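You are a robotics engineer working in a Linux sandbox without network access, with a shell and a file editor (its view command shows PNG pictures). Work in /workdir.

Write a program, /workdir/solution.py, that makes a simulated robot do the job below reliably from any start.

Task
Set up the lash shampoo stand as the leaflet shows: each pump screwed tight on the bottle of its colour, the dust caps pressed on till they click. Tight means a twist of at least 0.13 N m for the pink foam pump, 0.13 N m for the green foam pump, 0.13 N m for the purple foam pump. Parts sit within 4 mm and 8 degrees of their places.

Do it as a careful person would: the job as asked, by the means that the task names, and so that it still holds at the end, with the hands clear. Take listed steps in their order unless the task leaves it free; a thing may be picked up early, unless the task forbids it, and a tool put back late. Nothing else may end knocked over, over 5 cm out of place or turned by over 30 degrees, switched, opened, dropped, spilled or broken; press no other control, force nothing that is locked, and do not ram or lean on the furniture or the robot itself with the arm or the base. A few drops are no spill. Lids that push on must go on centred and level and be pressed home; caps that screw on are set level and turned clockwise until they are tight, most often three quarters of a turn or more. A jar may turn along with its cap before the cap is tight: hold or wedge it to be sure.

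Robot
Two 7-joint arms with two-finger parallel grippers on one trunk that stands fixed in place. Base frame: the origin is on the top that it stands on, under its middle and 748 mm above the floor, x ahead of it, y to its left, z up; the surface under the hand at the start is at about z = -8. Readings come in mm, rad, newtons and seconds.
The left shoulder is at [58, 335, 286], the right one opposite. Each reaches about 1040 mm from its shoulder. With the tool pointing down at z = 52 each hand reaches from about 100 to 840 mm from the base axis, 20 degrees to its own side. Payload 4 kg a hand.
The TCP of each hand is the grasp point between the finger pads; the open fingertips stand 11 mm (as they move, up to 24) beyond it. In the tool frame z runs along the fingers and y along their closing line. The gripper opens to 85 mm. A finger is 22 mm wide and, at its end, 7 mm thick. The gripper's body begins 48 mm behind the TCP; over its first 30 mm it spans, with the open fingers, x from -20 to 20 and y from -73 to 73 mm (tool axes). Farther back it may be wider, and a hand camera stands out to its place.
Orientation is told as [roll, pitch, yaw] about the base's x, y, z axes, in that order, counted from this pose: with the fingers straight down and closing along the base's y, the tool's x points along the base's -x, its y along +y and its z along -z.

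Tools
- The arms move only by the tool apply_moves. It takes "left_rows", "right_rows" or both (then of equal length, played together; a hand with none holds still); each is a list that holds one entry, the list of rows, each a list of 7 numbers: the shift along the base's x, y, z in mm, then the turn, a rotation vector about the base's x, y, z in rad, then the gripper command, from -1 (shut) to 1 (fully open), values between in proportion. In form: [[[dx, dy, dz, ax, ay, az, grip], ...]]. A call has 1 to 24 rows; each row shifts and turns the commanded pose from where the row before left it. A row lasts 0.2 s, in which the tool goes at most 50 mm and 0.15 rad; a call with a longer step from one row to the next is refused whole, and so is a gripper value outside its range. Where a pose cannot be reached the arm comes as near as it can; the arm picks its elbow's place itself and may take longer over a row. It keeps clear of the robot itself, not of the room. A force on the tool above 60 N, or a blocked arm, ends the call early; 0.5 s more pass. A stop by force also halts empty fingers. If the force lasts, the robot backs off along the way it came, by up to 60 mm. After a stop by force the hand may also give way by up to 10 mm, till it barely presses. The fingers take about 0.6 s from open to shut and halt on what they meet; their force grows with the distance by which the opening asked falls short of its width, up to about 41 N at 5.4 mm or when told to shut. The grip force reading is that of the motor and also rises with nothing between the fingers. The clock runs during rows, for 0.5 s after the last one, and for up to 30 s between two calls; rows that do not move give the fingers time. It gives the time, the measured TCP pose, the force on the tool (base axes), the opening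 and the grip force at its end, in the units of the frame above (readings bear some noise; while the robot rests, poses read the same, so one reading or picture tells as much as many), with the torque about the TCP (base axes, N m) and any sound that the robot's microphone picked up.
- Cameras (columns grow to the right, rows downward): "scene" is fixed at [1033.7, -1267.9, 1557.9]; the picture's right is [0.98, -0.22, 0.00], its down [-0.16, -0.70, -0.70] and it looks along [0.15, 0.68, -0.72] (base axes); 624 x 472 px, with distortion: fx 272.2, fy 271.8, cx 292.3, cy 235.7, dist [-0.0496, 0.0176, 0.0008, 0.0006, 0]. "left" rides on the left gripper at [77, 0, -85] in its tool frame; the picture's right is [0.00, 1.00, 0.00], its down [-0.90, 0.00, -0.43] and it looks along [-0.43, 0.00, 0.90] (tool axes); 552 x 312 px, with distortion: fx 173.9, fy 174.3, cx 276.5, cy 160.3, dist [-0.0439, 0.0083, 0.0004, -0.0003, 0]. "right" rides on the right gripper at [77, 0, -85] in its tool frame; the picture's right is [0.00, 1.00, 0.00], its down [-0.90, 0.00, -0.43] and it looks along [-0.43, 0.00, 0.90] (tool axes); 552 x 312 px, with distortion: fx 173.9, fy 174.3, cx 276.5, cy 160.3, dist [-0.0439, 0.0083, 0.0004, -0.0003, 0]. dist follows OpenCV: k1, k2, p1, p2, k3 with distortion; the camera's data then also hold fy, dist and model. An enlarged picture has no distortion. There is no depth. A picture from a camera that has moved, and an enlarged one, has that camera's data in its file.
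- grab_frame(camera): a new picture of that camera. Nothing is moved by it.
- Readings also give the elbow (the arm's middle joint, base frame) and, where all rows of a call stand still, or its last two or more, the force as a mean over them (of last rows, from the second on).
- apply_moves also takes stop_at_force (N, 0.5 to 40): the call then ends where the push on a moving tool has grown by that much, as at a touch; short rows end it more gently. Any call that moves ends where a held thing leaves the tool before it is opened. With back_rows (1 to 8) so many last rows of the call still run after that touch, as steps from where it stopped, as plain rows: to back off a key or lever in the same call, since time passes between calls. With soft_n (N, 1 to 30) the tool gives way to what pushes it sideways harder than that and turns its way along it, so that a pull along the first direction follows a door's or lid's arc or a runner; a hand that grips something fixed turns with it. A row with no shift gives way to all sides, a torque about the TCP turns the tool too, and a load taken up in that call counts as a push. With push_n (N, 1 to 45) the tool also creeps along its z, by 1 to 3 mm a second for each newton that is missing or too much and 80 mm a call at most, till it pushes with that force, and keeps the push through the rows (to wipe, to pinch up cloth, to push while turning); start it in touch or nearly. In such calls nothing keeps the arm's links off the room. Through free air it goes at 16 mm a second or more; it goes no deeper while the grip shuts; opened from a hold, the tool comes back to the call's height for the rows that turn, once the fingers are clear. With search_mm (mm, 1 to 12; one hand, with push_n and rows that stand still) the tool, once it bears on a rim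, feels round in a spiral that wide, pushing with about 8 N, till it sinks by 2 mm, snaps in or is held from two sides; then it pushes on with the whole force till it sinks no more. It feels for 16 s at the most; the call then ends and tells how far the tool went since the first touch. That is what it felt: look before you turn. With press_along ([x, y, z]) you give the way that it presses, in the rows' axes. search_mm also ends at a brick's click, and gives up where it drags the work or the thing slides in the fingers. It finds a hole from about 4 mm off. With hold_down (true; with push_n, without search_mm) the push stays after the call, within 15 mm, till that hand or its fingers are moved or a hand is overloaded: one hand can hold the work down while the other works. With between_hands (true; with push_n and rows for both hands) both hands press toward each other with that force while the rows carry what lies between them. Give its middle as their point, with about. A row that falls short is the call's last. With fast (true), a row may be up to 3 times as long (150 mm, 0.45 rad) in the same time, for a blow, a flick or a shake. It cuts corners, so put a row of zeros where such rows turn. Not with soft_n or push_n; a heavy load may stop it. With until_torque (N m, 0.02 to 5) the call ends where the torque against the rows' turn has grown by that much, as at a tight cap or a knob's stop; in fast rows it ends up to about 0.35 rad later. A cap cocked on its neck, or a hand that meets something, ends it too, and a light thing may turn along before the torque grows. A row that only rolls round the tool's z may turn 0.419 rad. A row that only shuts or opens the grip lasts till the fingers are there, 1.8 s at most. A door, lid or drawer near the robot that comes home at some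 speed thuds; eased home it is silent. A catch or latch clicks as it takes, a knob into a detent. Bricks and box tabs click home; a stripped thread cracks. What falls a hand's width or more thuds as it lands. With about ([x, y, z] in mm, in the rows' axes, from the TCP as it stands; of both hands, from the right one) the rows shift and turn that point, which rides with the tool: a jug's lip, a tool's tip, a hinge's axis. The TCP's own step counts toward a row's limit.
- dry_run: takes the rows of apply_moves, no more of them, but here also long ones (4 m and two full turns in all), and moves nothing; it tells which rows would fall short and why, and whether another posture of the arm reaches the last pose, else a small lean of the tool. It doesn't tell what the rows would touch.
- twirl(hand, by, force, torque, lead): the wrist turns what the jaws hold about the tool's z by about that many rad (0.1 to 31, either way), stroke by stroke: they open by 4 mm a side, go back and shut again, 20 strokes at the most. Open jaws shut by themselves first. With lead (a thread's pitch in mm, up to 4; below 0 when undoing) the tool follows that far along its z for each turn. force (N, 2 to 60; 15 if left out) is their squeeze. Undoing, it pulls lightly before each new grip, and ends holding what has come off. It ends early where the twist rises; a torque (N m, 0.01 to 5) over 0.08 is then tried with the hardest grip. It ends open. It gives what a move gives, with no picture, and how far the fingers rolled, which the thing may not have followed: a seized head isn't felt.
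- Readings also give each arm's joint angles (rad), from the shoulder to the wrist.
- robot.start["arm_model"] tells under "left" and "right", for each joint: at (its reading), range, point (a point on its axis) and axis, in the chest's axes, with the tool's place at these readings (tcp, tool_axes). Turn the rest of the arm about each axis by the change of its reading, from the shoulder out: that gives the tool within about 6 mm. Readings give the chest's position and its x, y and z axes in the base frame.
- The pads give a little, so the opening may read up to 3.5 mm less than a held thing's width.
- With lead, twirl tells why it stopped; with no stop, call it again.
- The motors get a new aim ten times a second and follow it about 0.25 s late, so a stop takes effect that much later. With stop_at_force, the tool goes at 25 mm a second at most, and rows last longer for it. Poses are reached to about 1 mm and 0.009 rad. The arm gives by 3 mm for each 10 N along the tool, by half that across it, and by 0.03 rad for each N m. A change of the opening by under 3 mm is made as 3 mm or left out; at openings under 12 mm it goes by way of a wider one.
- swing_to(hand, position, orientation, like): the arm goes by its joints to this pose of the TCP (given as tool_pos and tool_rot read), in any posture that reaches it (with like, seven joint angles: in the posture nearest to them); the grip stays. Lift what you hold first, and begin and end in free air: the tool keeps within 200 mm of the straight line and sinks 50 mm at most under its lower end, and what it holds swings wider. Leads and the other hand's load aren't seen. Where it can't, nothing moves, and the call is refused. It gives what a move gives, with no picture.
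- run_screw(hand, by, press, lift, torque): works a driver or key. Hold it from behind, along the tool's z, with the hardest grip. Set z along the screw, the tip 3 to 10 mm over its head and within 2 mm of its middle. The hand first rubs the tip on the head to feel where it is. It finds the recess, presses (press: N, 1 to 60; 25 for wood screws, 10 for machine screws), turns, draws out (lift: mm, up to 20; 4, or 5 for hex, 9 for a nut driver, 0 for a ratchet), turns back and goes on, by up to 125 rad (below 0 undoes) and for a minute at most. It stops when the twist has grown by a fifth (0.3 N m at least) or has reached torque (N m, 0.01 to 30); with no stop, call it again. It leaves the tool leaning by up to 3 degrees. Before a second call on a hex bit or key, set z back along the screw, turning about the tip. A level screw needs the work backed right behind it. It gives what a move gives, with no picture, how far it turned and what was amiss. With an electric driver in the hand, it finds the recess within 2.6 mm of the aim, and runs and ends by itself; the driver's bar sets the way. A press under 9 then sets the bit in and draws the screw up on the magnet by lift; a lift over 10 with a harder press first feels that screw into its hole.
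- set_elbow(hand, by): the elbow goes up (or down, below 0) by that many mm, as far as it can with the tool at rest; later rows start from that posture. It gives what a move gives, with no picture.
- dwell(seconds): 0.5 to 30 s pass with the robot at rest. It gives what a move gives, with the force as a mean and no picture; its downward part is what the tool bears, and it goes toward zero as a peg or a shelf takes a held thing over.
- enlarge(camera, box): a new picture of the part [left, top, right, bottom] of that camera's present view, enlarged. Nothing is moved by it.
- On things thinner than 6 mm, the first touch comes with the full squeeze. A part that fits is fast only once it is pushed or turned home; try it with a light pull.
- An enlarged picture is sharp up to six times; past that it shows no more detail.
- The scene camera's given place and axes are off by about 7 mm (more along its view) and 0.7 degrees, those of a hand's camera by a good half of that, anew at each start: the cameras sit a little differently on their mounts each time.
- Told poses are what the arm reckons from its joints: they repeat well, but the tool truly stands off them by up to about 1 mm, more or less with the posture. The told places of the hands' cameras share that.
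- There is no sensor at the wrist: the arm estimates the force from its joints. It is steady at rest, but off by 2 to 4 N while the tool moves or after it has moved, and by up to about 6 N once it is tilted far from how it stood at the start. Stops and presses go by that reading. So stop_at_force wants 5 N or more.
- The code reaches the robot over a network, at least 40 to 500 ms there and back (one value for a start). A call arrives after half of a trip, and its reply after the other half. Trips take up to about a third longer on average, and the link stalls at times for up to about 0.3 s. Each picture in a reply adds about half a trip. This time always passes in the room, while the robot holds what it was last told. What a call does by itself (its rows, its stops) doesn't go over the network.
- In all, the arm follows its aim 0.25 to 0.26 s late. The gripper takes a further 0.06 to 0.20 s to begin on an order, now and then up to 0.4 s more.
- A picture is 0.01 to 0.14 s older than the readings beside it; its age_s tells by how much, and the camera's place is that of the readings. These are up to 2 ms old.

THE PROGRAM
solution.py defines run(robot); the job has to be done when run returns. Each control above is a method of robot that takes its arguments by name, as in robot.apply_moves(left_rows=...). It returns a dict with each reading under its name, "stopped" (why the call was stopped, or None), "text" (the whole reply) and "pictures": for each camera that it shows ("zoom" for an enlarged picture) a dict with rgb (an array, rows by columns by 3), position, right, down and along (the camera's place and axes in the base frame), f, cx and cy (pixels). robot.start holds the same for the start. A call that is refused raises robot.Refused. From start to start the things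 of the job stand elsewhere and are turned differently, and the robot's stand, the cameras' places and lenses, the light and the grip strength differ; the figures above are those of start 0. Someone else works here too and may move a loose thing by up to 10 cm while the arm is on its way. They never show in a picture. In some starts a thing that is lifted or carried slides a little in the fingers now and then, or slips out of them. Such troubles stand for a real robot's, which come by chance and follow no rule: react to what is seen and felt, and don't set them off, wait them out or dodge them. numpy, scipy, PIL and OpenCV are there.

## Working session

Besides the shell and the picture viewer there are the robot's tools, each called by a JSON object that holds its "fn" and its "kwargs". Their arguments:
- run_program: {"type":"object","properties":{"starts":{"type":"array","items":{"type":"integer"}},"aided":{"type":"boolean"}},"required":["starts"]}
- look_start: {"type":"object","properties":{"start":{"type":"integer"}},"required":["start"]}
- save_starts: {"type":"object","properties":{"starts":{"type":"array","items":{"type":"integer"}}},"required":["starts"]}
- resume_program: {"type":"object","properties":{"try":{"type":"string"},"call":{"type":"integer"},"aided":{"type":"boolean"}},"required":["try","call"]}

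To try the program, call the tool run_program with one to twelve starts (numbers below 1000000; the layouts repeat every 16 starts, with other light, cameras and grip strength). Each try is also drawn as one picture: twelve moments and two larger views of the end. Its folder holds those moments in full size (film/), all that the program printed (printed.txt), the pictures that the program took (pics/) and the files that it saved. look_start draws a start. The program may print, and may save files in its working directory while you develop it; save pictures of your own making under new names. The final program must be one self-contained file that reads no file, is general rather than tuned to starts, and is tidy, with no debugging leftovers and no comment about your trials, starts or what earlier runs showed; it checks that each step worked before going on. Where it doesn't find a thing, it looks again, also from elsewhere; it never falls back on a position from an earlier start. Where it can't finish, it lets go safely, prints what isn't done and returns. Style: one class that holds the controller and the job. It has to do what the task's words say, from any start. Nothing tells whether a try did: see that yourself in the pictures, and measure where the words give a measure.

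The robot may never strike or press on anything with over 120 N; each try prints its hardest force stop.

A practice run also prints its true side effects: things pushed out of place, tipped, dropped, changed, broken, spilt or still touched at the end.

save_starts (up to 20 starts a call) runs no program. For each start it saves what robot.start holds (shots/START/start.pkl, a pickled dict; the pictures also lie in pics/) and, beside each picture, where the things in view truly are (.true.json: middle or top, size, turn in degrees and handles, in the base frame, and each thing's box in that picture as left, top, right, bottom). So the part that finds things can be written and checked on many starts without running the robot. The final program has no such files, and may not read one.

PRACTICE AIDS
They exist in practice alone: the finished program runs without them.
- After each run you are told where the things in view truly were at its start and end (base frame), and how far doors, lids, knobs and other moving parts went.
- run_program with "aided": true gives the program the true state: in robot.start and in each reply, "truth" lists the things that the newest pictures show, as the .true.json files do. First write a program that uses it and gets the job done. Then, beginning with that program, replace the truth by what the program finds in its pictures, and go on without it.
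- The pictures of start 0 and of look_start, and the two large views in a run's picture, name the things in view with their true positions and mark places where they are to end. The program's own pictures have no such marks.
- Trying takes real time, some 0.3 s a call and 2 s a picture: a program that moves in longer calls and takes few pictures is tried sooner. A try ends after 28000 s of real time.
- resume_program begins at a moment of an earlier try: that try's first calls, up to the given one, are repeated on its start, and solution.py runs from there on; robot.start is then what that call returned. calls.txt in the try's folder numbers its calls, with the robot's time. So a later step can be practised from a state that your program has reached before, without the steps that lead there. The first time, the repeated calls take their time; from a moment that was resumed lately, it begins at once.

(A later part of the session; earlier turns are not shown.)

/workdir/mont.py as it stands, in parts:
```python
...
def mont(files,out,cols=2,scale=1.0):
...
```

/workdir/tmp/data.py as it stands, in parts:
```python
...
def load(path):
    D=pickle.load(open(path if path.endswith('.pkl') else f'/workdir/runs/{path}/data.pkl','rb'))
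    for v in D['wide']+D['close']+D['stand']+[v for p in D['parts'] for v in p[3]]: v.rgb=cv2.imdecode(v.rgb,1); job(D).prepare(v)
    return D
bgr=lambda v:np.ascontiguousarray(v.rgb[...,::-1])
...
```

```bash
cd /workdir; cat src/30_camera.py src/35_fit.py src/38_depth.py src/40_find.py
```

```text
    # ------------------------------------------------------------------ cameras

    def camera_pose(self, view):
        return view.told @ self.camera_error[view.hand]

    def project(self, view, points):
        """Pixels (column, row) of points in a picture; far outside it for points behind the camera."""
        pose = self.camera_pose(view)
        local = (points - pose[:3, 3]) @ pose[:3, :3]
        return local[..., :2] * view.f / np.maximum(local[..., 2:], 1e-3) + view.centre

    def rays(self, view, pixels):
        local = np.concatenate([(pixels - view.centre) / view.f, np.ones(pixels.shape[:-1] + (1,))], -1)
        return unit(local @ self.camera_pose(view)[:3, :3].T)

    def picture(self, hand, box):
        """An undistorted picture of a part of the hand camera's view."""
        shot = self.call("enlarge", camera=hand, box=[int(round(v)) for v in box])["pictures"]["zoom"]
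        told = make_pose(shot["position"], np.column_stack([shot["right"], shot["down"], shot["along"]]))
        return self.prepare(Record(hand=hand, rgb=np.asarray(shot["rgb"]), f=shot["f"], told=told, tool=self.pose(hand),
                                   centre=np.array([shot["cx"], shot["cy"]]), opening=self.state[hand + "_opening"]))

    def prepare(self, view):
        """Adds to a picture its edges, their noise, and where the fingers are in it."""
        view.edges = edge_map(view.rgb)
        view.noise = max(np.percentile(norm(view.edges[::3, ::3]), 35) ** 0.5, 0.002)
        spheres = hand_spheres(view.opening)
        spheres = spheres[spheres[:, 2] > -80]
        view.fingers = np.column_stack([transform(view.tool, spheres[:, :3]), spheres[:, 3]])
        view.clear = np.pad(np.ones(np.subtract(view.rgb.shape[:2], 8), np.float32), 4)
        for sphere, pixel in zip(view.fingers, self.project(view, view.fingers[:, :3])):
            radius = view.f * (1.2 * sphere[3] + 3) / ((sphere[:3] - view.told[:3, 3]) @ view.told[:3, 2])
            cv2.circle(view.clear, [int(v) for v in pixel], int(radius), 0, -1)
        return view

    def look(self, hand, target, radius):
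        """A picture that is enlarged on a ball around a point."""
        lens = self.robot.start["pictures"][hand]
        size = np.array(lens["rgb"].shape[1::-1], float)
        local = transform(np.linalg.inv(self.pose(hand) @ CAMERA_MOUNT), [target])[0]
        middle = local[:2] / max(local[2], 20) * lens["f"] + (lens["cx"], lens["cy"])
        half = size / 2 * np.clip(2 * radius * lens["f"] / max(local[2], 20) / size[1], 1 / 6, 1)
        middle = np.clip(middle, half, size - half)
        return self.picture(hand, [*(middle - half), *(middle + half)])

    def vantages(self, hand, target, distance, sights=None):
        """Tool poses from which the camera sees a point clear of the fingers, and their costs."""
        yaws = yaw_matrix(np.radians(np.arange(0, 360, 20.0)))
        leans = np.concatenate([np.zeros((1, 3))] + [lean * heading(np.radians(np.arange(0, 360, 45.0)))
                                                     for lean in (0.3, 0.6)])
        axes = (turn_matrix(leans)[:, None] @ yaws @ TOOL_DOWN).reshape(-1, 3, 3)
        poses = make_pose(target - axes @ (CAMERA_MOUNT[:3, 3] + distance * SIGHT_LINE), axes)
        cost = self.rate(hand, poses, [], 85.0, [], least=12.0)
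        able = np.isfinite(cost)
        poses, cost = poses[able], cost[able]
        eyes = (poses @ CAMERA_MOUNT)[:, :3, 3]
        sights = np.array([target + 25 * UP]) if sights is None else sights
        share = np.linspace(0.02, 0.9, 40)[:, None]
        lines = sights[None, :, None] * (1 - share) + eyes[:, None, None] * share
        return poses, cost + 8 * (self.gaps(lines, self.parts).min(-1) < 1).mean(-1)

    def look_around(self, hand, target, distance, radius, count, by_turning=False, sights=None):
        """Pictures of a place from several sides; 'by_turning' also turns the camera widely between them."""
        poses, cost = self.vantages(hand, target, distance, sights)
        directions = poses[:, :3, :3] @ SIGHT_LINE
        self.opening[hand] = self.opening[hand] if self.held[hand] else 85.0
        views = []
        for _ in range(count + 5):
            turn = Rotation.from_matrix(poses[:, :3, :3] @ self.pose(hand)[:3, :3].T).magnitude() if len(poses) else 0
            total = cost + 0.5 * turn + 3 * (1 + directions[:, 2])
            if len(views) == count or not np.isfinite(total).any():
                break
            best = np.argmin(total)
            alike = np.arccos(np.clip(directions @ directions[best], -1, 1))
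            apart = Rotation.from_matrix(poses[:, :3, :3] @ poses[best, :3, :3].T).magnitude()
            if self.travel(hand, poses[best]):
                views.append(self.look(hand, target, radius))
                cost = cost + 6 * np.exp(-(alike / 0.4) ** 2) + (10 * np.exp(-(apart / 1.3) ** 2) if by_turning else 0)
            cost[apart < 0.5] = np.inf
        return views

    def survey(self, hand):
        """Pairs of wide pictures, and enlarged ones, from well above the hand's side of the table."""
        side = 1 if hand == "left" else -1
        self.opening[hand] = 85.0
        self.move(hand, shifted(self.pose(hand), UP * (SAFE_HEIGHT - self.pose(hand)[2, 3])))
        pairs, close = [], []
        for x, y, lean in SURVEY_STOPS[hand]:
            outward = np.array([x, y, 0]) - self.shoulder(hand)
            yaw = side * max(0.0, side * np.arctan2(outward[1], outward[0]) + 0.15)
            axes = yaw_matrix(yaw) @ turn_matrix([0, -lean, 0]) @ TOOL_DOWN
            stop, pair = make_pose([x, y, SAFE_HEIGHT], axes), []
            for shift, left in ((-22, 6), (22, 256)):
                if self.travel(hand, shifted(stop, shift * axes[:, 1])):
                    pair.append(self.picture(hand, [0, 0, 552, 312]))
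                    close.append(self.picture(hand, [left, 15, left + 290, 180]))
            pairs += [pair] if len(pair) == 2 else []
        return pairs, close

    def park(self, hand):
        side = 1 if hand == "left" else -1
        spot = make_pose([330, side * 520, SAFE_HEIGHT + 20], yaw_matrix(side * 1.6) @ TOOL_DOWN)
        return norm(self.pose(hand)[:3, 3] - spot[:3, 3]) < 10 or self.travel(hand, spot)

    # ------------------------------------------------------------------ fitting shapes to pictures

    @staticmethod
    def middle(kind, pose):
        return transform(pose, [UP * 0.6 * SHAPES[kind][-1][1] if kind in SHAPES else fixed_edges(kind)[:, :3].mean(0)])[0]

    def hidden(self, eye, points, skip, spheres=()):
        """Whether a known thing, or one of the spheres, stands between the eye and each point."""
        way, length = unit(eye - points), norm(eye - points)
        spheres = np.vstack([np.reshape(spheres, (-1, 4))] + [
            self.load_spheres(part.kind, self.part_pose(part)) for part in self.parts
            if part.foot is not None and not any(part is other for other in skip)
            and norm(part.foot - points.mean(0)) < 330])
        along = way @ spheres[:, :3].T - (way * points).sum(1)[:, None]
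        apart = (points ** 2).sum(1)[:, None] - 2 * points @ spheres[:, :3].T + (spheres[:, :3] ** 2).sum(1)
        blocked = (apart - np.maximum(along, 0) ** 2 < spheres[:, 3] ** 2).any(1)
        for pose, half in self.boxes(skip):
            start, step = (points - pose[:3, 3]) @ pose[:3, :3], way @ pose[:3, :3] + 1e-9
            ends = np.sort([(-half - start) / step, (half - start) / step], 0)
            blocked |= np.maximum(ends[0].max(1), 4) < np.minimum(ends[1].min(1), length)
        return blocked

    def visible_edges(self, view, kind, pose, skip):
        """Points and tangents, in the base frame, of the edges of a thing that should show in a picture."""
        eye = self.camera_pose(view)[:3, 3]
        edges = part_edges(kind, (eye - pose[:3, 3]) @ pose[:3, :3]) if kind in PROFILES else fixed_edges(kind)
        edges = np.hstack([transform(pose, edges[:, :3]), edges[:, 3:] @ pose[:3, :3].T])
        pixels = self.project(view, edges[:, :3])
        edges = edges[np.all((pixels > 4) & (pixels < np.array(view.rgb.shape[1::-1]) - 5), axis=1)]
        return edges[~self.hidden(eye, edges[:, :3], [kind, *skip], view.fingers)] if len(edges) else edges

    def probe(self, view, edges, offsets):
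        """How clearly the picture shows each edge (0 to 1) when it is moved sideways by each offset."""
        points, tangents = edges[:, :3], edges[:, 3:]
        normals = unit(np.cross(points - self.camera_pose(view)[:3, 3], tangents))
        step = self.project(view, points + tangents) - self.project(view, points)
        angle = 2 * np.arctan2(step[:, 1:], step[:, :1])
        found = sample(view.edges, self.project(view, points[:, None] + offsets[:, None] * normals[:, None]))
        contrast = np.sqrt(np.maximum(found[..., 0] * np.cos(angle) + found[..., 1] * np.sin(angle), 0))
        pixel = norm(points[0] - self.camera_pose(view)[:3, 3]) / view.f
        peak = ndimage.maximum_filter1d(contrast, 2 * int(2 * pixel / (offsets[1] - offsets[0])) + 3, axis=1) + 1e-9
        return (contrast / peak) ** 4 * peak ** 2 / (peak ** 2 + (3 * view.noise) ** 2), normals

    def fit(self, kind, pose, views, freedom, skip=(), rounds=(1.0, 0.35, 0.15)):
        """Moves a thing till its edges lie on those in the pictures; returns its pose and how well they do.

        The rows of 'freedom' are the shifts and turns by which it may be off."""
        middle, score = self.middle(kind, pose), 0.0
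        for scale in rounds:
            seen = [(view, self.visible_edges(view, kind, pose, skip)) for view in views]
            seen = [(view, edges) for view, edges in seen if len(edges) > 5]
            if not seen:
                return pose, 0.0
            reach = max(2.5 * scale * (norm(freedom[:, :3]) + (40 if kind in SHAPES else 100) * norm(freedom[:, 3:])).max(), 4.0)
            offsets = np.linspace(-reach, reach, 81)
            table, normals = map(np.vstack, zip(*(self.probe(view, edges, offsets) for view, edges in seen)))
            table -= table.mean(1, keepdims=True)
            arms = np.vstack([edges[:, :3] for _, edges in seen]) - middle
            slopes = np.hstack([normals, np.cross(arms, normals)]) @ freedom.T * 40 / reach
            mean, spread = np.zeros(len(freedom)), scale ** 2 * np.eye(len(freedom))
            for blur in (3.0, 2.0, 1.2, 0.7, 0.4, 0.2):
                trials = self.random.multivariate_normal(mean, spread, 60 * len(freedom))
                columns = 40 + trials @ slopes.T
                spots = np.dstack([columns, np.broadcast_to(np.arange(len(table)), columns.shape)])
                scores = sample(ndimage.gaussian_filter1d(table, blur, axis=1), spots).mean(1)
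                best = trials[np.argsort(-scores)[:8 * len(freedom)]]
                mean, spread = best.mean(0), 0.8 * np.atleast_2d(np.cov(best.T)) + 0.2 * spread
            pose, score = twisted(pose, mean @ freedom, middle), scores.max() * len(table) / (len(table) + 30)
        return pose, score

    def edge_rays(self, view, pose):
        """The stand's edges in its own frame, and the rays in the camera's frame along which a picture shows them."""
        edges, offsets = self.visible_edges(view, "stand", pose, ()), np.linspace(-2, 2, 41)
        table, normals = self.probe(view, edges, offsets)
        best = table.argmax(1)
        clear = (table.max(1) > 0.5) & (np.abs(offsets[best]) < 1.9)
        found = edges[:, :3] + offsets[best, None] * normals
        edges = np.hstack([edges[:, :3] - pose[:3, 3], edges[:, 3:]]).reshape(-1, 3) @ pose[:3, :3]
        return edges.reshape(-1, 6)[clear], unit(transform(np.linalg.inv(self.camera_pose(view)), found))[clear]

    def calibrate(self, views):
        """Finds the stand's pose, and how each hand camera sits on its mount, from pictures of the stand."""
        for size in (5.0, 1.0):
            matches, guess = [], self.fixed["stand"]
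            for view in views:
                pose, score = self.fit("stand", guess, [view], np.diag([size] * 3 + [size / 250] * 3))
                if score > 0.3:
                    matches.append((view, *self.edge_rays(view, pose)))

            def unpack(x):
                errors = {hand: twisted(np.eye(4), x[k:k + 6] * ((1,) * 3 + (0.003,) * 3), np.zeros(3))
                          for hand, k in zip(HANDS, (0, 6))}
                return errors, twisted(guess, np.r_[x[12:15], 0, 0, x[15] * 0.01], guess[:3, 3])

            def misses(x):
                errors, stand = unpack(x)
                result = [x[:12] * 0.15]
                for view, edges, rays in matches:
                    camera = np.linalg.inv(stand) @ view.told @ errors[view.hand]
                    across = unit(np.cross(rays @ camera[:3, :3].T, edges[:, 3:]))
                    result.append(((edges[:, :3] - camera[:3, 3]) * across).sum(1))
                return np.concatenate(result)

            solution = least_squares(misses, np.zeros(16), loss="soft_l1", f_scale=0.5)
            self.camera_error, self.fixed["stand"] = unpack(solution.x)
        self.table = self.fixed["stand"][2, 3] - STAND_SIZE[2]
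        return solution, matches

    # ------------------------------------------------------------------ obstacles

    def depth_view(self, pair):
        """Depths along the view, where there is enough to see, from two pictures side by side."""
        first, second = (self.camera_pose(view) for view in pair)
        right = unit(second[:3, 3] - first[:3, 3])
        down = unit(np.cross(first[:3, 2], right))
        axes = np.stack([right, down, np.cross(right, down)], 1)
        view = Record(**vars(pair[0]))
        view.told = make_pose(first[:3, 3], axes) @ np.linalg.inv(self.camera_error[view.hand])
        rays = self.rays(view, np.dstack(np.meshgrid(np.arange(-64.0, 552), np.arange(312.0))))
        pixels = [self.project(each, pose[:3, 3] + rays) for each, pose in zip(pair, (first, second))]
        images = [sample(cv2.GaussianBlur(each.rgb, (0, 0), 0.7), where) for each, where in zip(pair, pixels)]
        matcher = cv2.StereoSGBM_create(0, 64, 5, P1=150, P2=1500, disp12MaxDiff=1, preFilterCap=31, uniquenessRatio=15,
                                        speckleWindowSize=60, speckleRange=1, mode=cv2.STEREO_SGBM_MODE_HH)
        shift = matcher.compute(*images)[:, 64:] / 16
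        edges = sample(view.edges, pixels[0][:, 64:])
        usable = (shift > 4) & (norm(edges) - edges[..., 0] > 2 * (4 * view.noise) ** 2)
        usable &= cv2.erode(sample(view.clear, pixels[0][:, 64:]), np.ones((7, 7))) > 0.9
        view.depth = np.where(usable, view.f * norm(second[:3, 3] - first[:3, 3]) / np.maximum(shift, 1), 0).astype(np.float32)
        return view

    def obstacle_points(self, pairs):
        """Points above the table on which two places of the camera agree."""
        views = [self.depth_view(pair) for pair in pairs]
        clouds = []
        for view in views:
            rows, columns = np.nonzero(view.depth)
            local = np.column_stack([(np.stack([columns, rows], 1) - view.centre) / view.f, np.ones(len(rows))])
            clouds.append(transform(self.camera_pose(view), local * view.depth[rows, columns, None]))
        points = np.vstack(clouds)
        points = points[(points[:, 2] > self.table + 35) & (points[:, 2] < SAFE_HEIGHT - 30) & (norm(points[:, :2]) < 1300)]
        agree, deny = np.zeros(len(points)), np.zeros(len(points))
        for view in views:
            columns, rows = np.rint(np.clip(self.project(view, points), -1, 600)).astype(int).T
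            seen = np.flatnonzero((columns >= 0) & (columns < 552) & (rows >= 0) & (rows < 312))
            depth = (points[seen] - view.told[:3, 3]) @ view.told[:3, 2]
            found = view.depth[rows[seen], columns[seen]]
            miss = (found - depth) / (6 + (depth / 130) ** 2)
            agree[seen] += (found > 0) & (np.abs(miss) < 1)
            deny[seen] += miss > 3
        return points[(agree >= 2) & (agree > 2 * deny)]

    # ------------------------------------------------------------------ finding things

    def overhead(self, views, z, colours=False):
        """A map of the edges, or the colours, that the pictures agree on in the level plane at z."""
        grid = np.dstack([*np.meshgrid(MAP_X, MAP_Y), np.full((len(MAP_Y), len(MAP_X)), z)])
        total, weights = np.zeros(grid.shape[:2] + (3 if colours else 2,), np.float32), np.zeros(grid.shape[:2], np.float32)
        for view in views:
            rows, columns = np.nonzero(sample(view.clear, self.project(view, grid[::8, ::8])))
            if len(rows) == 0:
                continue
            window = tuple(slice(max(8 * k.min() - 8, 0), 8 * k.max() + 8) for k in (rows, columns))
            pixels = self.project(view, grid[window])
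            weight = sample(view.clear, pixels) * unit(view.told[:3, 3] - grid[window])[..., 2] ** 3
            if colours:
                layers = sample(colour_map(view.rgb), pixels)
            else:
                layers = edge_map(sample(view.rgb, pixels))
                layers /= cv2.dilate(norm(layers), np.ones((5, 5)))[..., None] + (3 * view.noise) ** 2
                layers -= cv2.GaussianBlur(layers, (0, 0), 4)
            total[window] += weight[..., None] * layers
            weights[window] += weight
        return total / (weights[..., None] + 0.6)

    def sweep(self, views, edges, yaws, count, blur=0.5):
        """The level poses on the table at which the pictures show a set of edges best."""
        reach = int(norm(edges[:, :2]).max() / MAP_CELL) + 2
        scores = np.zeros((len(yaws), len(MAP_Y), len(MAP_X)), np.float32)
        for height in np.unique(edges[:, 2]):
            layers = cv2.split(cv2.GaussianBlur(self.overhead(views, self.table + height), (0, 0), blur))
            level = edges[edges[:, 2] == height]
            for score, yaw in zip(scores, yaws):
                cells = np.rint(level[:, :3] @ yaw_matrix(yaw).T / MAP_CELL).astype(int) + reach
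                angle = 2 * (np.arctan2(level[:, 4], level[:, 3]) + yaw)
                for layer, weights in zip(layers, (np.cos(angle), np.sin(angle))):
                    kernel = np.zeros((2 * reach + 1,) * 2, np.float32)
                    np.add.at(kernel, (cells[:, 1], cells[:, 0]), weights / len(edges))
                    score += cv2.filter2D(layer, -1, kernel, borderType=cv2.BORDER_CONSTANT)
        return [make_pose([MAP_X[column], MAP_Y[row], self.table], yaw_matrix(yaws[scores[:, row, column].argmax()]))
                for row, column in peaks(scores.max(0), 20, count)]

    def best_views(self, views, point, count):
        """The pictures that show a point largest."""
        seen = [view for view in views if sample(view.clear, self.project(view, point[None, None]))[0, 0] > 0.5]
        return sorted(seen, key=lambda view: norm(view.told[:3, 3] - point) / view.f)[:count]

    def best_fit(self, kind, guesses, views, freedom, skip=()):
        """The best fit, as pose and score, that any of several guesses leads to."""
        def fitted(guess, rounds):
            chosen = self.best_views(views, self.middle(kind, guess), 6 if kind in SHAPES else 12)
            return self.fit(kind, guess, chosen, freedom(guess) if callable(freedom) else freedom, skip, rounds)

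        rough = sorted((fitted(guess, (1.0,)) for guess in guesses), key=lambda result: -result[1])
        return max((fitted(pose, (0.5, 0.2)) for pose, _ in rough[:3]), key=lambda result: result[1], default=(None, 0.0))

    def find_stand(self, views):
        guesses = self.sweep(views, fixed_edges("stand") + np.r_[UP, 0, 0, 0] * STAND_SIZE[2],
                             np.radians(np.arange(0, 360, 5)), 2, 1.5)
        return self.best_fit("stand", [shifted(guess, UP * STAND_SIZE[2]) for guess in guesses], views, level_freedom(4, 4, 0.04))

    def find_trays(self, views):
        """Finds the two trays, and the rack and the brush sockets on them."""
        places = self.sweep(views, rectangle(0, 0, TRAY_RIM, TRAY_SIZE), np.radians(np.arange(0, 180, 3)), 4, 1.2)
        fits = [self.best_fit("tray", [place], views, level_freedom(3, 0, 0.025)) for place in places]
        trays = []
        for pose, _ in sorted(fits, key=lambda result: -result[1]):
            if len(trays) < 2 and all(norm(pose[:3, 3] - other[:3, 3]) > TRAY_SIZE[0] - 10 for other in trays):
                trays.append(pose)
        print('trays',[round(float(f[1]),2) for f in fits])
        for kind, name in (("rack", "pump tray"), ("sockets", "bottle tray")):
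            guesses = [tray @ make_pose(np.zeros(3), yaw_matrix(turn)) for tray in trays for turn in (0, np.pi)]
            print(kind,[round(float(self.best_fit(kind,[g],views,level_freedom(1.5,0,.005))[1]),2) for g in guesses])
            if guesses:
                self.fixed[kind] = self.best_fit(kind, guesses, views, level_freedom(1.5, 0, 0.005))[0]
                trays.sort(key=lambda tray: norm(tray[:3, 3] - self.fixed[kind][:3, 3]))
                self.fixed[name] = trays.pop(0)

    def find_leaflet(self, points, views):
        """Finds the leaflet as the sloping plane that holds most points at most heights."""
        points = np.unique(np.rint((points - UP * self.table) / 6), axis=0) * 6
        layers = (points[:, 2] // 24).astype(int)

        def support(yaw):
            offsets = points @ heading(yaw + np.pi / 2) - points[:, 2] / np.tan(LEAFLET_SLOPE)
            counts = np.histogram2d(offsets, layers, (np.arange(-1300, 1301, 4), np.arange(15)))[0]
            totals = np.sqrt(ndimage.uniform_filter1d(counts, 4, axis=0).clip(0)).sum(1)
            return totals.max(), yaw, totals.argmax() * 4 - 1300, offsets

        score, yaw, offset, offsets = max(map(support, np.radians(np.arange(0, 360, 1.5))), key=lambda found: found[0])
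        along = points[np.abs(offsets - offset) < 10] @ heading(yaw)
        along = along[np.abs(along - np.median(along)) < 280]
        guess = make_pose(heading(yaw) * np.percentile(along, (1, 99)).mean() + heading(yaw + np.pi / 2) * offset
                          + UP * self.table, yaw_matrix(yaw))
        self.fixed["leaflet"], s = self.fit("leaflet", guess, views, level_freedom(10, 0.5, 0.03))
        print('leaflet',round(score),round(float(s),2))

    def spots(self, part, views, rest):
        """Points at which the pictures hint at a part that rests in a certain way, with a heading if they tell one."""
        station, height, rise = rest
        if part.colour:
            layer = self.overhead(views, self.table + height, colours=True)[..., COLOURS.index(part.colour)]
            layer = cv2.GaussianBlur(layer, (0, 0), 3) - 1.6 * cv2.GaussianBlur(layer, (0, 0), 25) - 0.04
            return [(np.array([MAP_X[column], MAP_Y[row], self.table + height]), None) for row, column in peaks(layer, 25, 6)]
        if rise > 0:
            edges = ring(0, 0, height, np.interp(station, *np.array(PROFILES[part.kind]).T[:2]))
            return [(pose[:3, 3] + UP * height, None) for pose in self.sweep(views, edges, [0.0], 30)]
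        edges = part_edges(part.kind, np.array([400.0, 0.0, station]))[:, [2, 1, 0, 5, 4, 3]]
        edges = edges * (1, 1, 0, 1, 1, 0) + (-station, 0, height, 0, 0, 0)
        return [(pose[:3, 3] + UP * height, np.arctan2(pose[1, 0], pose[0, 0]))
                for pose in self.sweep(views, edges, np.radians(np.arange(0, 360, 7.5)), 30)]

    def looseness(self, pose, size):
        """The shifts and turns by which a part that rests on the table may be off."""
        if abs(pose[2, 2]) > 0.95:
            return level_freedom(size, 0.6 * size)
        return np.vstack([level_freedom(size, 0.6 * size), np.hstack([np.zeros((2, 3)), pose[:3, :2].T * 0.03 * size])])

    def search(self, part, views, rests):
        """Poses, with scores and the best first, at which the pictures may show a part."""
        found = []
        for rest in rests:
            station, _, rise = rest
            spots = [spot for spot in self.spots(part, views, rest) if self.gaps(spot[0], [part]) > 2]
            for point, yaw in spots[:4 if part.colour else 12]:
                yaws = [0.0] if abs(rise) == 1 else np.radians(np.arange(0, 360, 24)) if yaw is None else (yaw, yaw + np.pi)
                axes = heading(np.array(yaws)) * np.sqrt(1 - rise ** 2) + UP * rise
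                guesses = [make_pose(point - station * axis, axis_frame(axis)) for axis in axes]
                found.append(self.best_fit(part.kind, guesses, views, lambda pose: self.looseness(pose, 4), [part]))
        return sorted(found, key=lambda result: -result[1])
```

```bash
cd /workdir; cat src/50_handle.py; cat src/dev_truth.py tmp/data.py tmp/t_find.py src/x2.py src/x0.py; cat mont.py; ls runs | tail -40
```

```text
    # ------------------------------------------------------------------ handling parts

    def take(self, part, grasps):
        """Picks a part up by the first grasp that the arm can get to; returns the hand, or None."""
        for grasp in distinct(grasps, lambda grasp: grasp.pose, 10):
            hand, goal, way_out = grasp.grip.hand, grasp.pose, self.way_out(part, grasp)
            self.opening[hand] = grasp.grip.width + 11
            if way_out and self.travel(hand, shifted(goal, -60 * goal[:3, 2]), [goal] + [shifted(goal, way) for way in way_out]):
                break
        else:
            return None
        before = self.part_pose(part)
        self.confirm(part, hand)
        goal = shifted(goal, self.middle(part.kind, self.part_pose(part)) - self.middle(part.kind, before))
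        self.move(hand, shifted(goal, -22 * goal[:3, 2]))
        part.tried.append(goal)
        if self.lower(hand, goal, 8.0) and norm(self.pose(hand)[:3, 3] - goal[:3, 3]) > 4:
            raise Trouble(f"the fingers met something on their way to the {self.name(part)}")
        self.settle(hand, goal)
        opening = self.set_jaws(hand, grasp.grip.width - SQUEEZE[part.kind])
        if not -3.8 < opening - grasp.grip.width < 4.5:
            raise Trouble(f"the fingers did not close on the {self.name(part)}")
        in_hand = np.linalg.inv(self.pose(hand)) @ self.part_pose(part)
        axis = unit(in_hand[:3, 2] * (1, 0, 1))
        held_point = (in_hand[:3, 3] + grasp.grip.station * in_hand[:3, 2]) * (1, 0, 1)
        self.held[hand] = Record(part=part, width=grasp.grip.width, opening=opening,
                                 in_hand=make_pose(held_point - grasp.grip.station * axis, axis_frame(axis)))
        part.foot, part.seat = None, None
        for way in way_out:
            self.move(hand, shifted(goal, way), 20.0)
        return hand

    def check_hold(self, hand):
        """Looks at how the held part lies in the fingers; returns by how far its ends have slid."""
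        held, tool = self.held[hand], self.pose(hand)
        kind, before = held.part.kind, tool @ held.in_hand
        view = self.look(hand, self.middle(kind, before), 0.55 * SHAPES[kind][-1][1] + 12)
        freedom = np.array([[*tool[:3, 0], 0, 0, 0], [*tool[:3, 2], 0, 0, 0], [0, 0, 0, *(0.02 * tool[:3, 1])]])
        kept, score = self.fit(kind, before, [view], 0.25 * freedom, [held.part], (1.0, 0.5))
        guesses = [twisted(before, np.r_[shift * tool[:3, 2], turn * tool[:3, 1]], tool[:3, 3] + 12 * tool[:3, 2])
                   for shift in (-6, 0, 6, 12) for turn in (-0.4, -0.2, 0, 0.2, 0.4)]
        slid, slid_score = max((self.fit(kind, guess, [view], 3 * freedom, [held.part]) for guess in guesses),
                               key=lambda result: result[1])
        pose = slid if slid_score > max(1.15 * score, 0.2) else kept
        held.in_hand = np.linalg.inv(tool) @ pose
        ends = [(0, 0, 0), (0, 0, SHAPES[kind][-1][1])]
        return norm(transform(pose, ends) - transform(before, ends)).max()

    def let_go(self, hand):
        """Opens the fingers where the held part stands, and draws the hand back."""
        held, self.held[hand] = self.held[hand], None
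        pose = self.pose(hand)
        held.part.foot, held.part.axis = (pose @ held.in_hand)[:3, 3], (pose @ held.in_hand)[:3, 2]
        held.part.tried = []
        self.set_jaws(hand, held.width + 10)
        self.move(hand, shifted(pose, -20 * pose[:3, 2]), 10.0)
        self.move(hand, shifted(pose, -55 * pose[:3, 2]))

    def set_down(self, hand, seat):
        """Sets the held part on a tray so that it can be taken by a better grasp."""
        for pose in distinct(self.rest_options(hand, seat), lambda pose: pose, 12):
            if self.travel(hand, shifted(pose, UP * 50), [pose]):
                self.check_hold(hand)
                self.move(hand, shifted(pose, UP * 15))
                self.lower(hand, shifted(pose, -UP * 8))
                return self.let_go(hand)
        raise Trouble(f"found no place to set the {self.name(self.held[hand].part)} down")

    def upright_over(self, hand, seat):
        """The pose, nearest to the hand's own, in which the held part stands on a seat."""
        part = self.pose(hand) @ self.held[hand].in_hand
        lean = np.cross(part[:3, 2], UP)
        axes = turn_matrix(unit(lean) * np.arctan2(norm(lean), part[2, 2])) @ part[:3, :3]
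        return make_pose(transform(self.fixed["stand"], [seat])[0], axes) @ np.linalg.inv(self.held[hand].in_hand)

    def carry(self, hand, seat):
        """Brings the held part upright over its seat; tells whether the arm can."""
        held = self.held[hand]
        rise = UP * (SEAT_WAY[held.part.kind] + HOVER)
        for _ in range(4):
            poses, costs = self.seat_options(hand, held.part.kind, held.in_hand, held.width, seat)
            costs += 0.15 * turn_between(poses, self.pose(hand))
            options = poses[np.argsort(costs)[:np.isfinite(costs).sum()]]
            if not any(self.travel(hand, shifted(pose, rise), [pose]) for pose in distinct(options, lambda pose: pose, 8)):
                return False
            if max(self.check_hold(hand), self.check_stand(hand)) < 4:
                break
        return True

    def insert(self, hand, seat):
        """Lowers the held part onto its seat, feeling round for the opening where it meets a rim."""
        held = self.held[hand]
        kind, goal = held.part.kind, self.upright_over(hand, seat)
        height, step = SEAT_WAY[kind] + 4, 0.9 if kind == "brush" else 1.3
        offsets = [np.zeros(3)] + [step * ring_number * heading(2 * np.pi * k / (6 * ring_number))
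                                   for ring_number in (1, 2) for k in range(6 * ring_number)]
        for offset in offsets:
            self.settle(hand, shifted(goal, offset + UP * height))
            if not self.lower(hand, shifted(goal, offset - UP * 9)):
                raise Trouble(f"the {self.name(held.part)} met nothing where its seat should be")
            height = self.pose(hand)[2, 3] - goal[2, 3]
            if height < (7 if kind in ("pump", "cap") else 5):
                return
            if kind == "cap" and height > 22 and offset.any():
                held.in_hand = held.in_hand @ make_pose(UP * SHAPES[kind][-1][1], np.diag([1, -1, -1]))
                raise Trouble("the cap seems to be upside down")
            height += 3
            self.move(hand, shifted(self.pose(hand), UP * 3))
        raise Trouble(f"the {self.name(held.part)} did not go in")

    def back_off(self):
        """Takes both hands out from among the things after a step that failed."""
        for hand in HANDS:
            pose, held = self.pose(hand), self.held[hand]
            if pose[2, 3] > SAFE_HEIGHT - 40:
                continue
            if not held and self.state[hand + "_grasp_force"] > 3:
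                self.set_jaws(hand, self.state[hand + "_opening"] + 10)
            load = self.load_spheres(held.part.kind, held.in_hand) if held else None
            ways = [UP * 100, UP * 50] if held else [-70 * pose[:3, 2], UP * 70]
            costs = [self.rate(hand, shifted(pose, way / 2)[None], [way / 2], self.opening[hand], [], load, -50)[0] for way in ways]
            self.move(hand, shifted(pose, ways[int(np.argmin(np.add(costs, (0, 0.5))))]), 20.0)

    def bring(self, part, seat):
        """One go at putting a part on its seat; raises Trouble if it isn't there after it."""
        hand = next((hand for hand in HANDS if self.held[hand] and self.held[hand].part is part), None)
        if hand is None:
            self.locate(part)
            if self.is_on(part, seat):
                return
            direct = self.grasps(part, seat)
            easy = [grasp for grasp in direct if grasp.cost < 8.5]
            hand = self.take(part, easy) or self.take(part, self.grasps(part)) or self.take(part, direct)
            if hand is None:
                raise Trouble(f"found no way to grip the {self.name(part)}")
            self.check_hold(hand)
            self.held[hand].tries = 0
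        self.held[hand].tries += 1
        if self.held[hand].tries > 2 or not self.fit_to_seat(hand) or not self.carry(hand, seat):
            self.set_down(hand, seat)
            raise Trouble(f"the {self.name(part)} needs a new grip")
        self.insert(hand, seat)
        self.let_go(hand)
        self.locate(part, hand)
        if not self.is_on(part, seat):
            raise Trouble(f"the {self.name(part)} does not sit in its place")

    def fit_to_seat(self, hand):
        """Whether the fingers hold the part by a stretch that stays clear of its seat."""
        held = self.held[hand]
        station = transform(np.linalg.inv(held.in_hand), [(0, 0, 12)])[0, 2]
        return abs(station - HOLDS[held.part.kind][0][0]) < 22

    def is_on(self, part, seat):
        """Whether a part stands on a seat; if so, it is taken to go with the stand from now on."""
        miss = transform(np.linalg.inv(self.fixed["stand"]), [self.middle(part.kind, self.part_pose(part))])[0] - seat
        miss[2] -= 0.6 * SHAPES[part.kind][-1][1]
        part.seat = seat if norm(miss[:2]) < 4.5 and abs(miss[2]) < 8 and part.axis[2] > 0.99 else None
        return part.seat is not None

    # ---- dev only
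    def true_pose(self,t,k):
        y=np.radians(t['yaw']-90); ti=np.radians(t['tilt'])
        axis=np.array([np.cos(y)*np.sin(ti),np.sin(y)*np.sin(ti),np.cos(ti)])
        return np.array(t['centre'])-axis*SHAPES[k][-1][1]/2,axis
    def true_world(self,things):
        F={}; P=[]; table=[t for t in things if 'foamer stand' in t['name']][0]['foot_top_z'][0]
        for t in things:
            if 'size' not in t: continue
            pose=make_pose([*t['centre'][:2],table],yaw_matrix(np.radians(t['yaw'])))
            if 'leaflet' in t['name']: F['leaflet']=pose@make_pose([0,-96.5,0],np.eye(3))
            elif 'foamer stand' in t['name']: F['stand']=shifted(pose,UP*32)
            elif t['name'].endswith('tray'): F[t['name']]=F['rack' if 'pump' in t['name'] else 'sockets']=pose
            k=[k for k,n in dict(bottle='foamer bottle',pump='foam pump',cap='dust cap',brush='cleansing brush').items() if n in t['name']]
            if k:
                foot,axis=self.true_pose(t,k[0]); P.append(Record(kind=k[0],colour=t['name'].split()[0] if k[0] in('bottle','pump') else None,foot=foot,axis=axis,centre=np.array(t['centre'])))
        return table,F,P
import sys,json,pickle,time,glob,os
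sys.path.insert(0,'/workdir')
FILES=[f for f in sorted(os.listdir('/workdir/src')) if f[0].isdigit()]
exec(''.join(open('/workdir/src/'+f).read() for f in FILES+['dev_truth.py']))
from mont import mont
np.set_printoptions(precision=2,suppress=True,linewidth=200)
def load(path):
    D=pickle.load(open(path if path.endswith('.pkl') else f'/workdir/runs/{path}/data.pkl','rb'))
    for v in D['wide']+D['close']+D['stand']+[v for p in D['parts'] for v in p[3]]: v.rgb=cv2.imdecode(v.rgb,1); job(D).prepare(v)
    return D
bgr=lambda v:np.ascontiguousarray(v.rgb[...,::-1])

RUNS=['026_start0']+[f'027_start{i}' for i in range(17,29)]
def job(D):
    return LashStandJob(Record(start=dict(D['start'])))
def draw(j,v,kind,pose,skip=(),im=None,z=1):
    im=cv2.resize(bgr(v),None,fx=z,fy=z,interpolation=cv2.INTER_CUBIC) if im is None else im
    e=j.visible_edges(v,kind,pose,skip)
    for p in j.project(v,e[:,:3]): cv2.circle(im,tuple(np.rint(((p+.5)*z-.5)*16).astype(int)),10,(0,255,255),-1,cv2.LINE_AA,4)
    return im
RUNS2=[f'028_start{i}' for i in (45,62,47,32,33,36,37,40,42)]
exec(open('/workdir/tmp/data.py').read())
def err(j,F): return {k:(pose_steps(np.array([F[k],p]))[0][[0,1,5]]*(1,1,57.3)).round(1) for k,p in j.fixed.items()}
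for r in (RUNS2+RUNS)[int(sys.argv[1]):int(sys.argv[2])]:
    D=load(r); j=job(D); tb,F,P=j.true_world(D['truth']); W=D['wide']; t=time.time(); print(r)
    j.fixed['stand']=F['stand']; j.calibrate(D['stand']+j.best_views(D['close'],F['stand'][:3,3],16)); j.fixed['leaflet']=F['leaflet']
    j.find_trays(D['close']); e=err(j,F); print('  ',e['rack'],e['sockets'],e['pump tray'],e['bottle tray'],'%.0fs'%(time.time()-t))
    for kind,cols in(('bottle',COLOURS),('pump',COLOURS),('brush',[None]),('cap',[None])):
        for col in cols:
            t=time.time(); p=Record(kind=kind,colour=col,foot=None,axis=None); R=j.search(p,D['close'],RESTS[kind][:2 if kind=='pump' else 1])
            T=np.array([q.centre for q in P if q.kind==kind and q.colour==col]); L=SHAPES[kind][-1][1]
            print('  ',kind,col,'%.0fs'%(time.time()-t),' '.join('%.2f(%.1f)'%(s,norm(T-q[:3,3]-q[:3,2]*L/2).min()) for q,s in R[:5]))
            for q,s in R[:1 if col else len(T)]: j.parts.append(Record(kind=kind,colour=col,foot=q[:3,3],axis=q[:3,2]))

def run(robot):
    import pickle
    j=LashStandJob(robot); T={}
    call=j.call
    def call2(c,**a):
        r=call(c,**a)
        for t in r.get('truth') or []:
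            if 'size' in t:
                k=[k for k in T if k[0]==t['name'] and norm(np.array(k[1])-t['centre'])<25]
                T[k[0] if k else (t['name'],tuple(t['centre']))]=t
        return r
    j.call=call2
    for t in robot.start['truth']:
        if 'size' in t: T[(t['name'],tuple(t['centre']))]=t
    j.table=SAFE_HEIGHT-60
    D=dict(wide=[],close=[],stand=[],parts=[])
    j.move('right',shifted(j.pose('right'),UP*(SAFE_HEIGHT-j.pose('right')[2,3]))); j.park('right')
    for h in HANDS:
        w,c=j.survey(h); D['wide']+=sum(w,[]); D['close']+=c; j.park(h)
    j.load_truth(list(T.values()))
    for t in T.values():
        if 'tub' in t['name']: j.fixtures.append((make_pose([*t['centre'][:2],70],yaw_matrix(np.radians(t['yaw']))),np.array([160,130,75.])))
    for h in HANDS:
        v=j.look_around(h,j.stand[:3,3],230,95,5,True); D['stand']+=v
        j.park(h)
    for v in D['wide']+D['close']+D['stand']+[v for p in D['parts'] for v in p[3]]: v.rgb=cv2.imencode('.png',v.rgb)[1]; v.edges=v.clear=None
    D['truth']=list(T.values()); D['start']={k:v for k,v in robot.start.items() if k not in('pictures','truth')}
    pickle.dump(D,open('data.pkl','wb'))
    print(len(D['wide']),len(D['stand']),j.state['t'])

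T0=[{'name': 'foamer stand', 'centre': [460.0, -53.0, 8.0], 'size': [210.0, 90.0, 32.0], 'yaw': -64.0, 'tilt': 0, 'foot_top_z': [-8.0, 24.0]}, {'name': 'pink foamer bottle', 'centre': [366.0, -166.0, 45.0], 'size': [40.0, 40.0, 95.0], 'yaw': 146.0, 'tilt': 0, 'foot_top_z': [-2.0, 93.0]}, {'name': 'green foamer bottle', 'centre': [418.0, -305.0, 45.0], 'size': [40.0, 40.0, 95.0], 'yaw': 46.0, 'tilt': 0, 'foot_top_z': [-2.0, 93.0]}, {'name': 'purple foamer bottle', 'centre': [239.0, -175.0, 45.0], 'size': [40.0, 40.0, 95.0], 'yaw': -148.0, 'tilt': 0, 'foot_top_z': [-2.0, 93.0]}, {'name': 'cleansing brush', 'centre': [252.0, -246.0, 47.0], 'size': [15.0, 15.0, 98.0], 'yaw': 49.0, 'tilt': 0, 'foot_top_z': [-2.0, 96.0]}, {'name': 'cleansing brush', 'centre': [305.0, -185.0, 47.0], 'size': [15.0, 15.0, 98.0], 'yaw': 49.0, 'tilt': 0, 'foot_top_z': [-2.0, 96.0]}, {'name': 'pink foam pump', 'centre': [783.0, 386.0, 10.0], 'size': [37.0, 37.0, 115.0], 'yaw': -159.0, 'tilt': 90, 'foot_top_z': [-12.0, 32.0]}, {'name': 'clear dust cap', 'centre': [645.0, 1.0, 9.0], 'size': [35.0, 35.0, 34.0], 'yaw': 4.0, 'tilt': 0, 'foot_top_z': [-8.0, 26.0]}, {'name': 'green foam pump', 'centre': [546.0, 381.0, 10.0], 'size': [37.0, 37.0, 115.0], 'yaw': -48.0, 'tilt': 90, 'foot_top_z': [-15.0, 36.0]}, {'name': 'clear dust cap', 'centre': [742.0, 120.0, 15.0], 'size': [35.0, 35.0, 34.0], 'yaw': 68.0, 'tilt': 0, 'foot_top_z': [-2.0, 32.0]}, {'name': 'purple foam pump', 'centre': [641.0, 204.0, 16.0], 'size': [37.0, 37.0, 115.0], 'yaw': -23.0, 'tilt': 90, 'foot_top_z': [-2.0, 35.0]}, {'name': 'clear dust cap', 'centre': [781.0, 159.0, 15.0], 'size': [35.0, 35.0, 34.0], 'yaw': 126.0, 'tilt': 0, 'foot_top_z': [-2.0, 32.0]}, {'name': 'pump tray', 'centre': [673.0, 182.0, 33.0], 'size': [250.0, 280.0, 82.0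], 'yaw': 48.0, 'tilt': 0, 'foot_top_z': [-8.0, 74.0]}, {'name': 'bottle tray', 'centre': [324.0, -255.0, 7.0], 'size': [250.0, 280.0, 30.0], 'yaw': 49.0, 'tilt': 0, 'foot_top_z': [-8.0, 22.0]}, {'name': 'lash shampoo stand leaflet', 'centre': [253.0, 150.0, 124.0], 'size': [420.0, 193.0, 265.0], 'yaw': 43.0, 'tilt': 0, 'foot_top_z': [-8.0, 257.0]}]
def setup(robot):
    np.set_printoptions(precision=1,suppress=True)
    j=LashStandJob(robot); j.load_truth(T0)
    for h in HANDS: j.opening[h]=j.state[h+'_opening']
    for p in j.parts:
        if p.kind=='pump':
            c=p.foot+57.5*p.axis; p.axis=-heading(np.radians(dict(green=42,pink=111,purple=157)[p.colour])); p.foot=c-57.5*p.axis
        if p.kind=='bottle': p.foot=transform(j.stand,[(*POCKETS[p.colour],-24.5)])[0]
    return j
import sys,cv2,numpy as np
def mont(files,out,cols=2,scale=1.0):
    ims=[cv2.imread(f) if isinstance(f,str) else f for f in files]
    ims=[cv2.resize(i,None,fx=scale,fy=scale,interpolation=cv2.INTER_CUBIC if scale>1 else cv2.INTER_AREA) for i in ims]
    h=max(i.shape[0] for i in ims); w=max(i.shape[1] for i in ims)
    rows=(len(ims)+cols-1)//cols
    M=np.zeros((rows*h,cols*w,3),np.uint8)
    for k,i in enumerate(ims):
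        M[k//cols*h:k//cols*h+i.shape[0],k%cols*w:k%cols*w+i.shape[1]]=i
        if isinstance(files[k],str): cv2.putText(M,files[k].split('/')[-1][:-4],(k%cols*w+3,k//cols*h+12),0,0.4,(0,255,255),1)
    cv2.imwrite(out,M)
if __name__=='__main__':
    mont(sys.argv[4:],sys.argv[1],int(sys.argv[2]),float(sys.argv[3]))
007_start9
009_start0
010_start0
011_start0
012_start0
013_start0
014_start0
015_start0
016_start0
017_start0
018_start0
019_start0
020_start0
021_start0
022_start0
023_start0
024_start0
025_start0
026_start0
027_start17
027_start18
027_start19
027_start20
027_start21
027_start22
027_start23
027_start24
027_start25
027_start26
027_start27
027_start28
028_start32
028_start33
028_start36
028_start37
028_start40
028_start42
028_start45
028_start47
028_start62
```

View /workdir/start0/pics/000_scene.png

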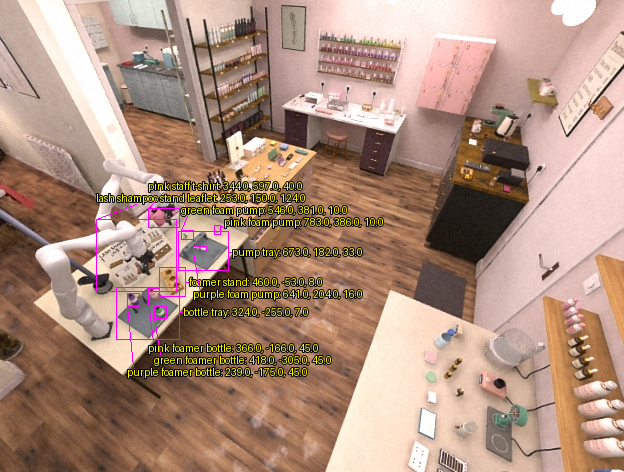

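```bash
cd /workdir; cat > tmp/v1.py <<'E'
exec(open('/workdir/tmp/data.py').read())
D=load('028_start33')
print(len(D['wide']),len(D['close']),len(D['stand']))
mont([bgr(v) for v in D['wide'][::2]],'tmp/m.png',4,0.85)
mont([bgr(v) for v in D['stand']],'tmp/m2.png',4,0.6)
for t in D['truth']: print(t)
print(D['close'][0].rgb.shape,D['stand'][0].rgb.shape,D['wide'][0].rgb.shape)
E
python3 tmp/v1.py; cat src/dev_exp.py; cat tmp/t_depth.py
```

```text
32 32 10
{'name': 'foamer stand', 'centre': [489.0, -35.0, 11.0], 'size': [210.0, 90.0, 32.0], 'yaw': 59.0, 'tilt': 0, 'foot_top_z': [-5.0, 27.0]}
{'name': 'pink foamer bottle', 'centre': [155.0, -199.0, 48.0], 'size': [40.0, 40.0, 95.0], 'yaw': 99.0, 'tilt': 0, 'foot_top_z': [1.0, 96.0]}
{'name': 'green foamer bottle', 'centre': [265.0, -316.0, 48.0], 'size': [40.0, 40.0, 95.0], 'yaw': 75.0, 'tilt': 0, 'foot_top_z': [1.0, 96.0]}
{'name': 'purple foamer bottle', 'centre': [377.0, -270.0, 48.0], 'size': [40.0, 40.0, 95.0], 'yaw': 168.0, 'tilt': 0, 'foot_top_z': [1.0, 96.0]}
{'name': 'cleansing brush', 'centre': [221.0, -186.0, 50.0], 'size': [15.0, 15.0, 98.0], 'yaw': 41.0, 'tilt': 0, 'foot_top_z': [1.0, 99.0]}
{'name': 'cleansing brush', 'centre': [282.0, -134.0, 50.0], 'size': [15.0, 15.0, 98.0], 'yaw': 41.0, 'tilt': 0, 'foot_top_z': [1.0, 99.0]}
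{'name': 'pink foam pump', 'centre': [768.0, 318.0, 13.0], 'size': [37.0, 37.0, 115.0], 'yaw': 119.0, 'tilt': 90, 'foot_top_z': [-9.0, 35.0]}
{'name': 'clear dust cap', 'centre': [674.0, 140.0, 18.0], 'size': [35.0, 35.0, 34.0], 'yaw': -30.0, 'tilt': 0, 'foot_top_z': [1.0, 35.0]}
{'name': 'green foam pump', 'centre': [706.0, 243.0, 26.0], 'size': [37.0, 37.0, 115.0], 'yaw': 176.0, 'tilt': 106, 'foot_top_z': [-11.0, 63.0]}
{'name': 'clear dust cap', 'centre': [720.0, 98.0, 18.0], 'size': [35.0, 35.0, 34.0], 'yaw': 145.0, 'tilt': 0, 'foot_top_z': [1.0, 35.0]}
{'name': 'purple foam pump', 'centre': [607.0, 112.0, 26.0], 'size': [37.0, 37.0, 115.0], 'yaw': -3.0, 'tilt': 105, 'foot_top_z': [-10.0, 62.0]}
{'name': 'clear dust cap', 'centre': [816.0, 165.0, 18.0], 'size': [35.0, 35.0, 34.0], 'yaw': -150.0, 'tilt': 0, 'foot_top_z': [1.0, 35.0]}
{'name': 'bottle tray', 'centre': [291.0, -206.0, 10.0], 'size': [250.0, 280.0, 30.0], 'yaw': 41.0, 'tilt': 0, 'foot_top_z': [-5.0, 25.0]}
{'name': 'lash shampoo stand leaflet', 'centre': [233.0, 162.0, 128.0], 'size': [420.0, 193.0, 265.0], 'yaw': 41.0, 'tilt': 0, 'foot_top_z': [-5.0, 260.0]}
{'name': 'pump tray', 'centre': [695.0, 199.0, 36.0], 'size': [250.0, 280.0, 82.0], 'yaw': 43.0, 'tilt': 0, 'foot_top_z': [-5.0, 77.0]}
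{'name': 'linen tub', 'centre': [414.0, 662.0, 37.0], 'size': [310.0, 250.0, 85.0], 'yaw': 43.0, 'tilt': 0, 'foot_top_z': [-5.0, 80.0]}
{'name': 'blonde brow powder case', 'centre': [880.0, 636.0, 120.0], 'size': [70.0, 46.0, 10.0], 'yaw': 43.0, 'tilt': 0, 'foot_top_z': [115.0, 125.0]}
{'name': 'rose blush compact', 'centre': [977.0, 535.0, 121.0], 'size': [72.0, 72.0, 13.0], 'yaw': 39.0, 'tilt': 0, 'foot_top_z': [115.0, 128.0]}
(315, 552, 3) (315, 552, 3) (315, 552, 3)
    def say(self,tag,hand):
        s=self.state
        print(f"[{s['t']:.0f}] {tag}: p={s[hand+'_tool_pos']} F={s[hand+'_contact_force']} M={s[hand+'_moment']} w={s[hand+'_opening']} g={s[hand+'_grasp_force']}", [l[:170] for l in s['text'].split('\n') if not l.startswith(('left_','right_','t:','chest','left joints','right joints'))])
    def xtake(self,part,grasps):
        for g in grasps[:20]:
            hand=g.hand; goal=self.grasp_pose(part,g); z=goal[:3,2]
            self.opening[hand]=g.width+11
            if self.travel(hand,shifted(goal,-60*z),[goal]): break
            print('no way',g.cost)
        else: raise Trouble('no grasp')
        print(part.kind,part.colour,hand,np.degrees(g.slant),g.side,g.depth,np.degrees(g.roll),g.cost)
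        self.move(hand,shifted(goal,-15*z)); self.move(hand,goal,stop_at_force=8); self.say('down',hand); self.settle(hand,goal)
        self.set_jaws(hand,g.width-10); self.say('shut',hand)
        self.held[hand]=Record(part=part,in_hand=np.linalg.inv(self.pose(hand))@self.part_pose(part),grasp=g,upright=part.axis[2]>.9); part.foot=None
        self.move(hand,shifted(self.pose(hand),UP*45)); self.say('lifted',hand)
        return hand
    def xplace(self,hand,foot,rise,skip=()):
        h=self.held[hand]
        poses,cost=self.place_options(h.grasp,foot,rise,list(skip))
        for i in np.argsort(cost)[:12]:
            if np.isfinite(cost[i]) and self.travel(hand,shifted(poses[i],UP*rise),[poses[i]]): return poses[i]
            print('no way to place',cost[i])
        raise Trouble('no place')
    def xrelease(self,hand,foot):
        h=self.held[hand]; self.set_jaws(hand,h.grasp.width+10); self.held[hand]=None
        h.part.foot=np.array(foot); h.part.axis=UP
        p=self.pose(hand); self.move(hand,shifted(p,-60*p[:3,2]))
    def tr(self,n):
        r=self.robot.grab_frame(camera='scene'); print([(t['name'],t['centre'],t['yaw'],t['tilt']) for t in r['truth'] if any(m in t['name'] for m in n)])
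    def snap(self,P,half=90):
        c=self.robot.start['pictures']['scene'] if 'scene' in self.robot.start['pictures'] else self.robot.grab_frame(camera='scene')['pictures']['scene']
        d=np.array(P)-c['position']; z=d@c['along']; u=np.array([c['cx']+c['f']*(d@c['right'])/z,c['cy']+c['f']*(d@c['down'])/z]); a=half*c['f']/z
        self.robot.enlarge(camera='scene',box=[int(u[0]-a*1.3),int(u[1]-a),int(u[0]+a*1.3),int(u[1]+a)])
    def park(self,hand):
        s=1 if hand=='left' else -1
        if not self.travel(hand,make_pose([380,s*560,340],yaw_matrix(s*2.2)@TOOL_DOWN)): print('no park')
exec(open('/workdir/tmp/data.py').read())
ims=[]
for r in RUNS2[2:8]:
    D=load(r); j=job(D); j.load_truth(D['truth']); W=D['wide']; pairs=list(zip(W[::2],W[1::2]))
    if len(sys.argv)>1: j.calibrate(D['stand'])
    t=time.time(); P=j.obstacle_points(pairs); 
    pose,half=j.leaflet; l=(P-pose[:3,3])@pose[:3,:3]; on=(abs(l[:,:2])<half[:2]).all(1)&(abs(l[:,2])<40)
    print(r,len(P),'%.1fs'%(time.time()-t),np.percentile(l[on,2],[1,10,50,90,99]))
    H=np.zeros((300,260)); c=((P[:,:2]-(-100,-550))/5).astype(int); ok=((c>=0)&(c<(260,300))).all(1); np.maximum.at(H,(c[ok,1],c[ok,0]),P[ok,2]-j.table)
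    im=cv2.applyColorMap(np.uint8(np.clip(H*.85,0,255)),cv2.COLORMAP_TURBO); im[H==0]=0; im=cv2.resize(im,None,fx=2,fy=2,interpolation=0)
    for pose,half in j.boxes([])+[j.leaflet]:
        q=transform(pose,np.array([(-1,-1,1),(1,-1,1),(1,1,1),(-1,1,1)])*half); cv2.polylines(im,[((q[:,:2]-(-100,-550))/2.5).astype(np.int32)],True,(255,255,255),1)
    ims.append(im)
mont(ims,'/workdir/tmp/m.png',3,1)
```

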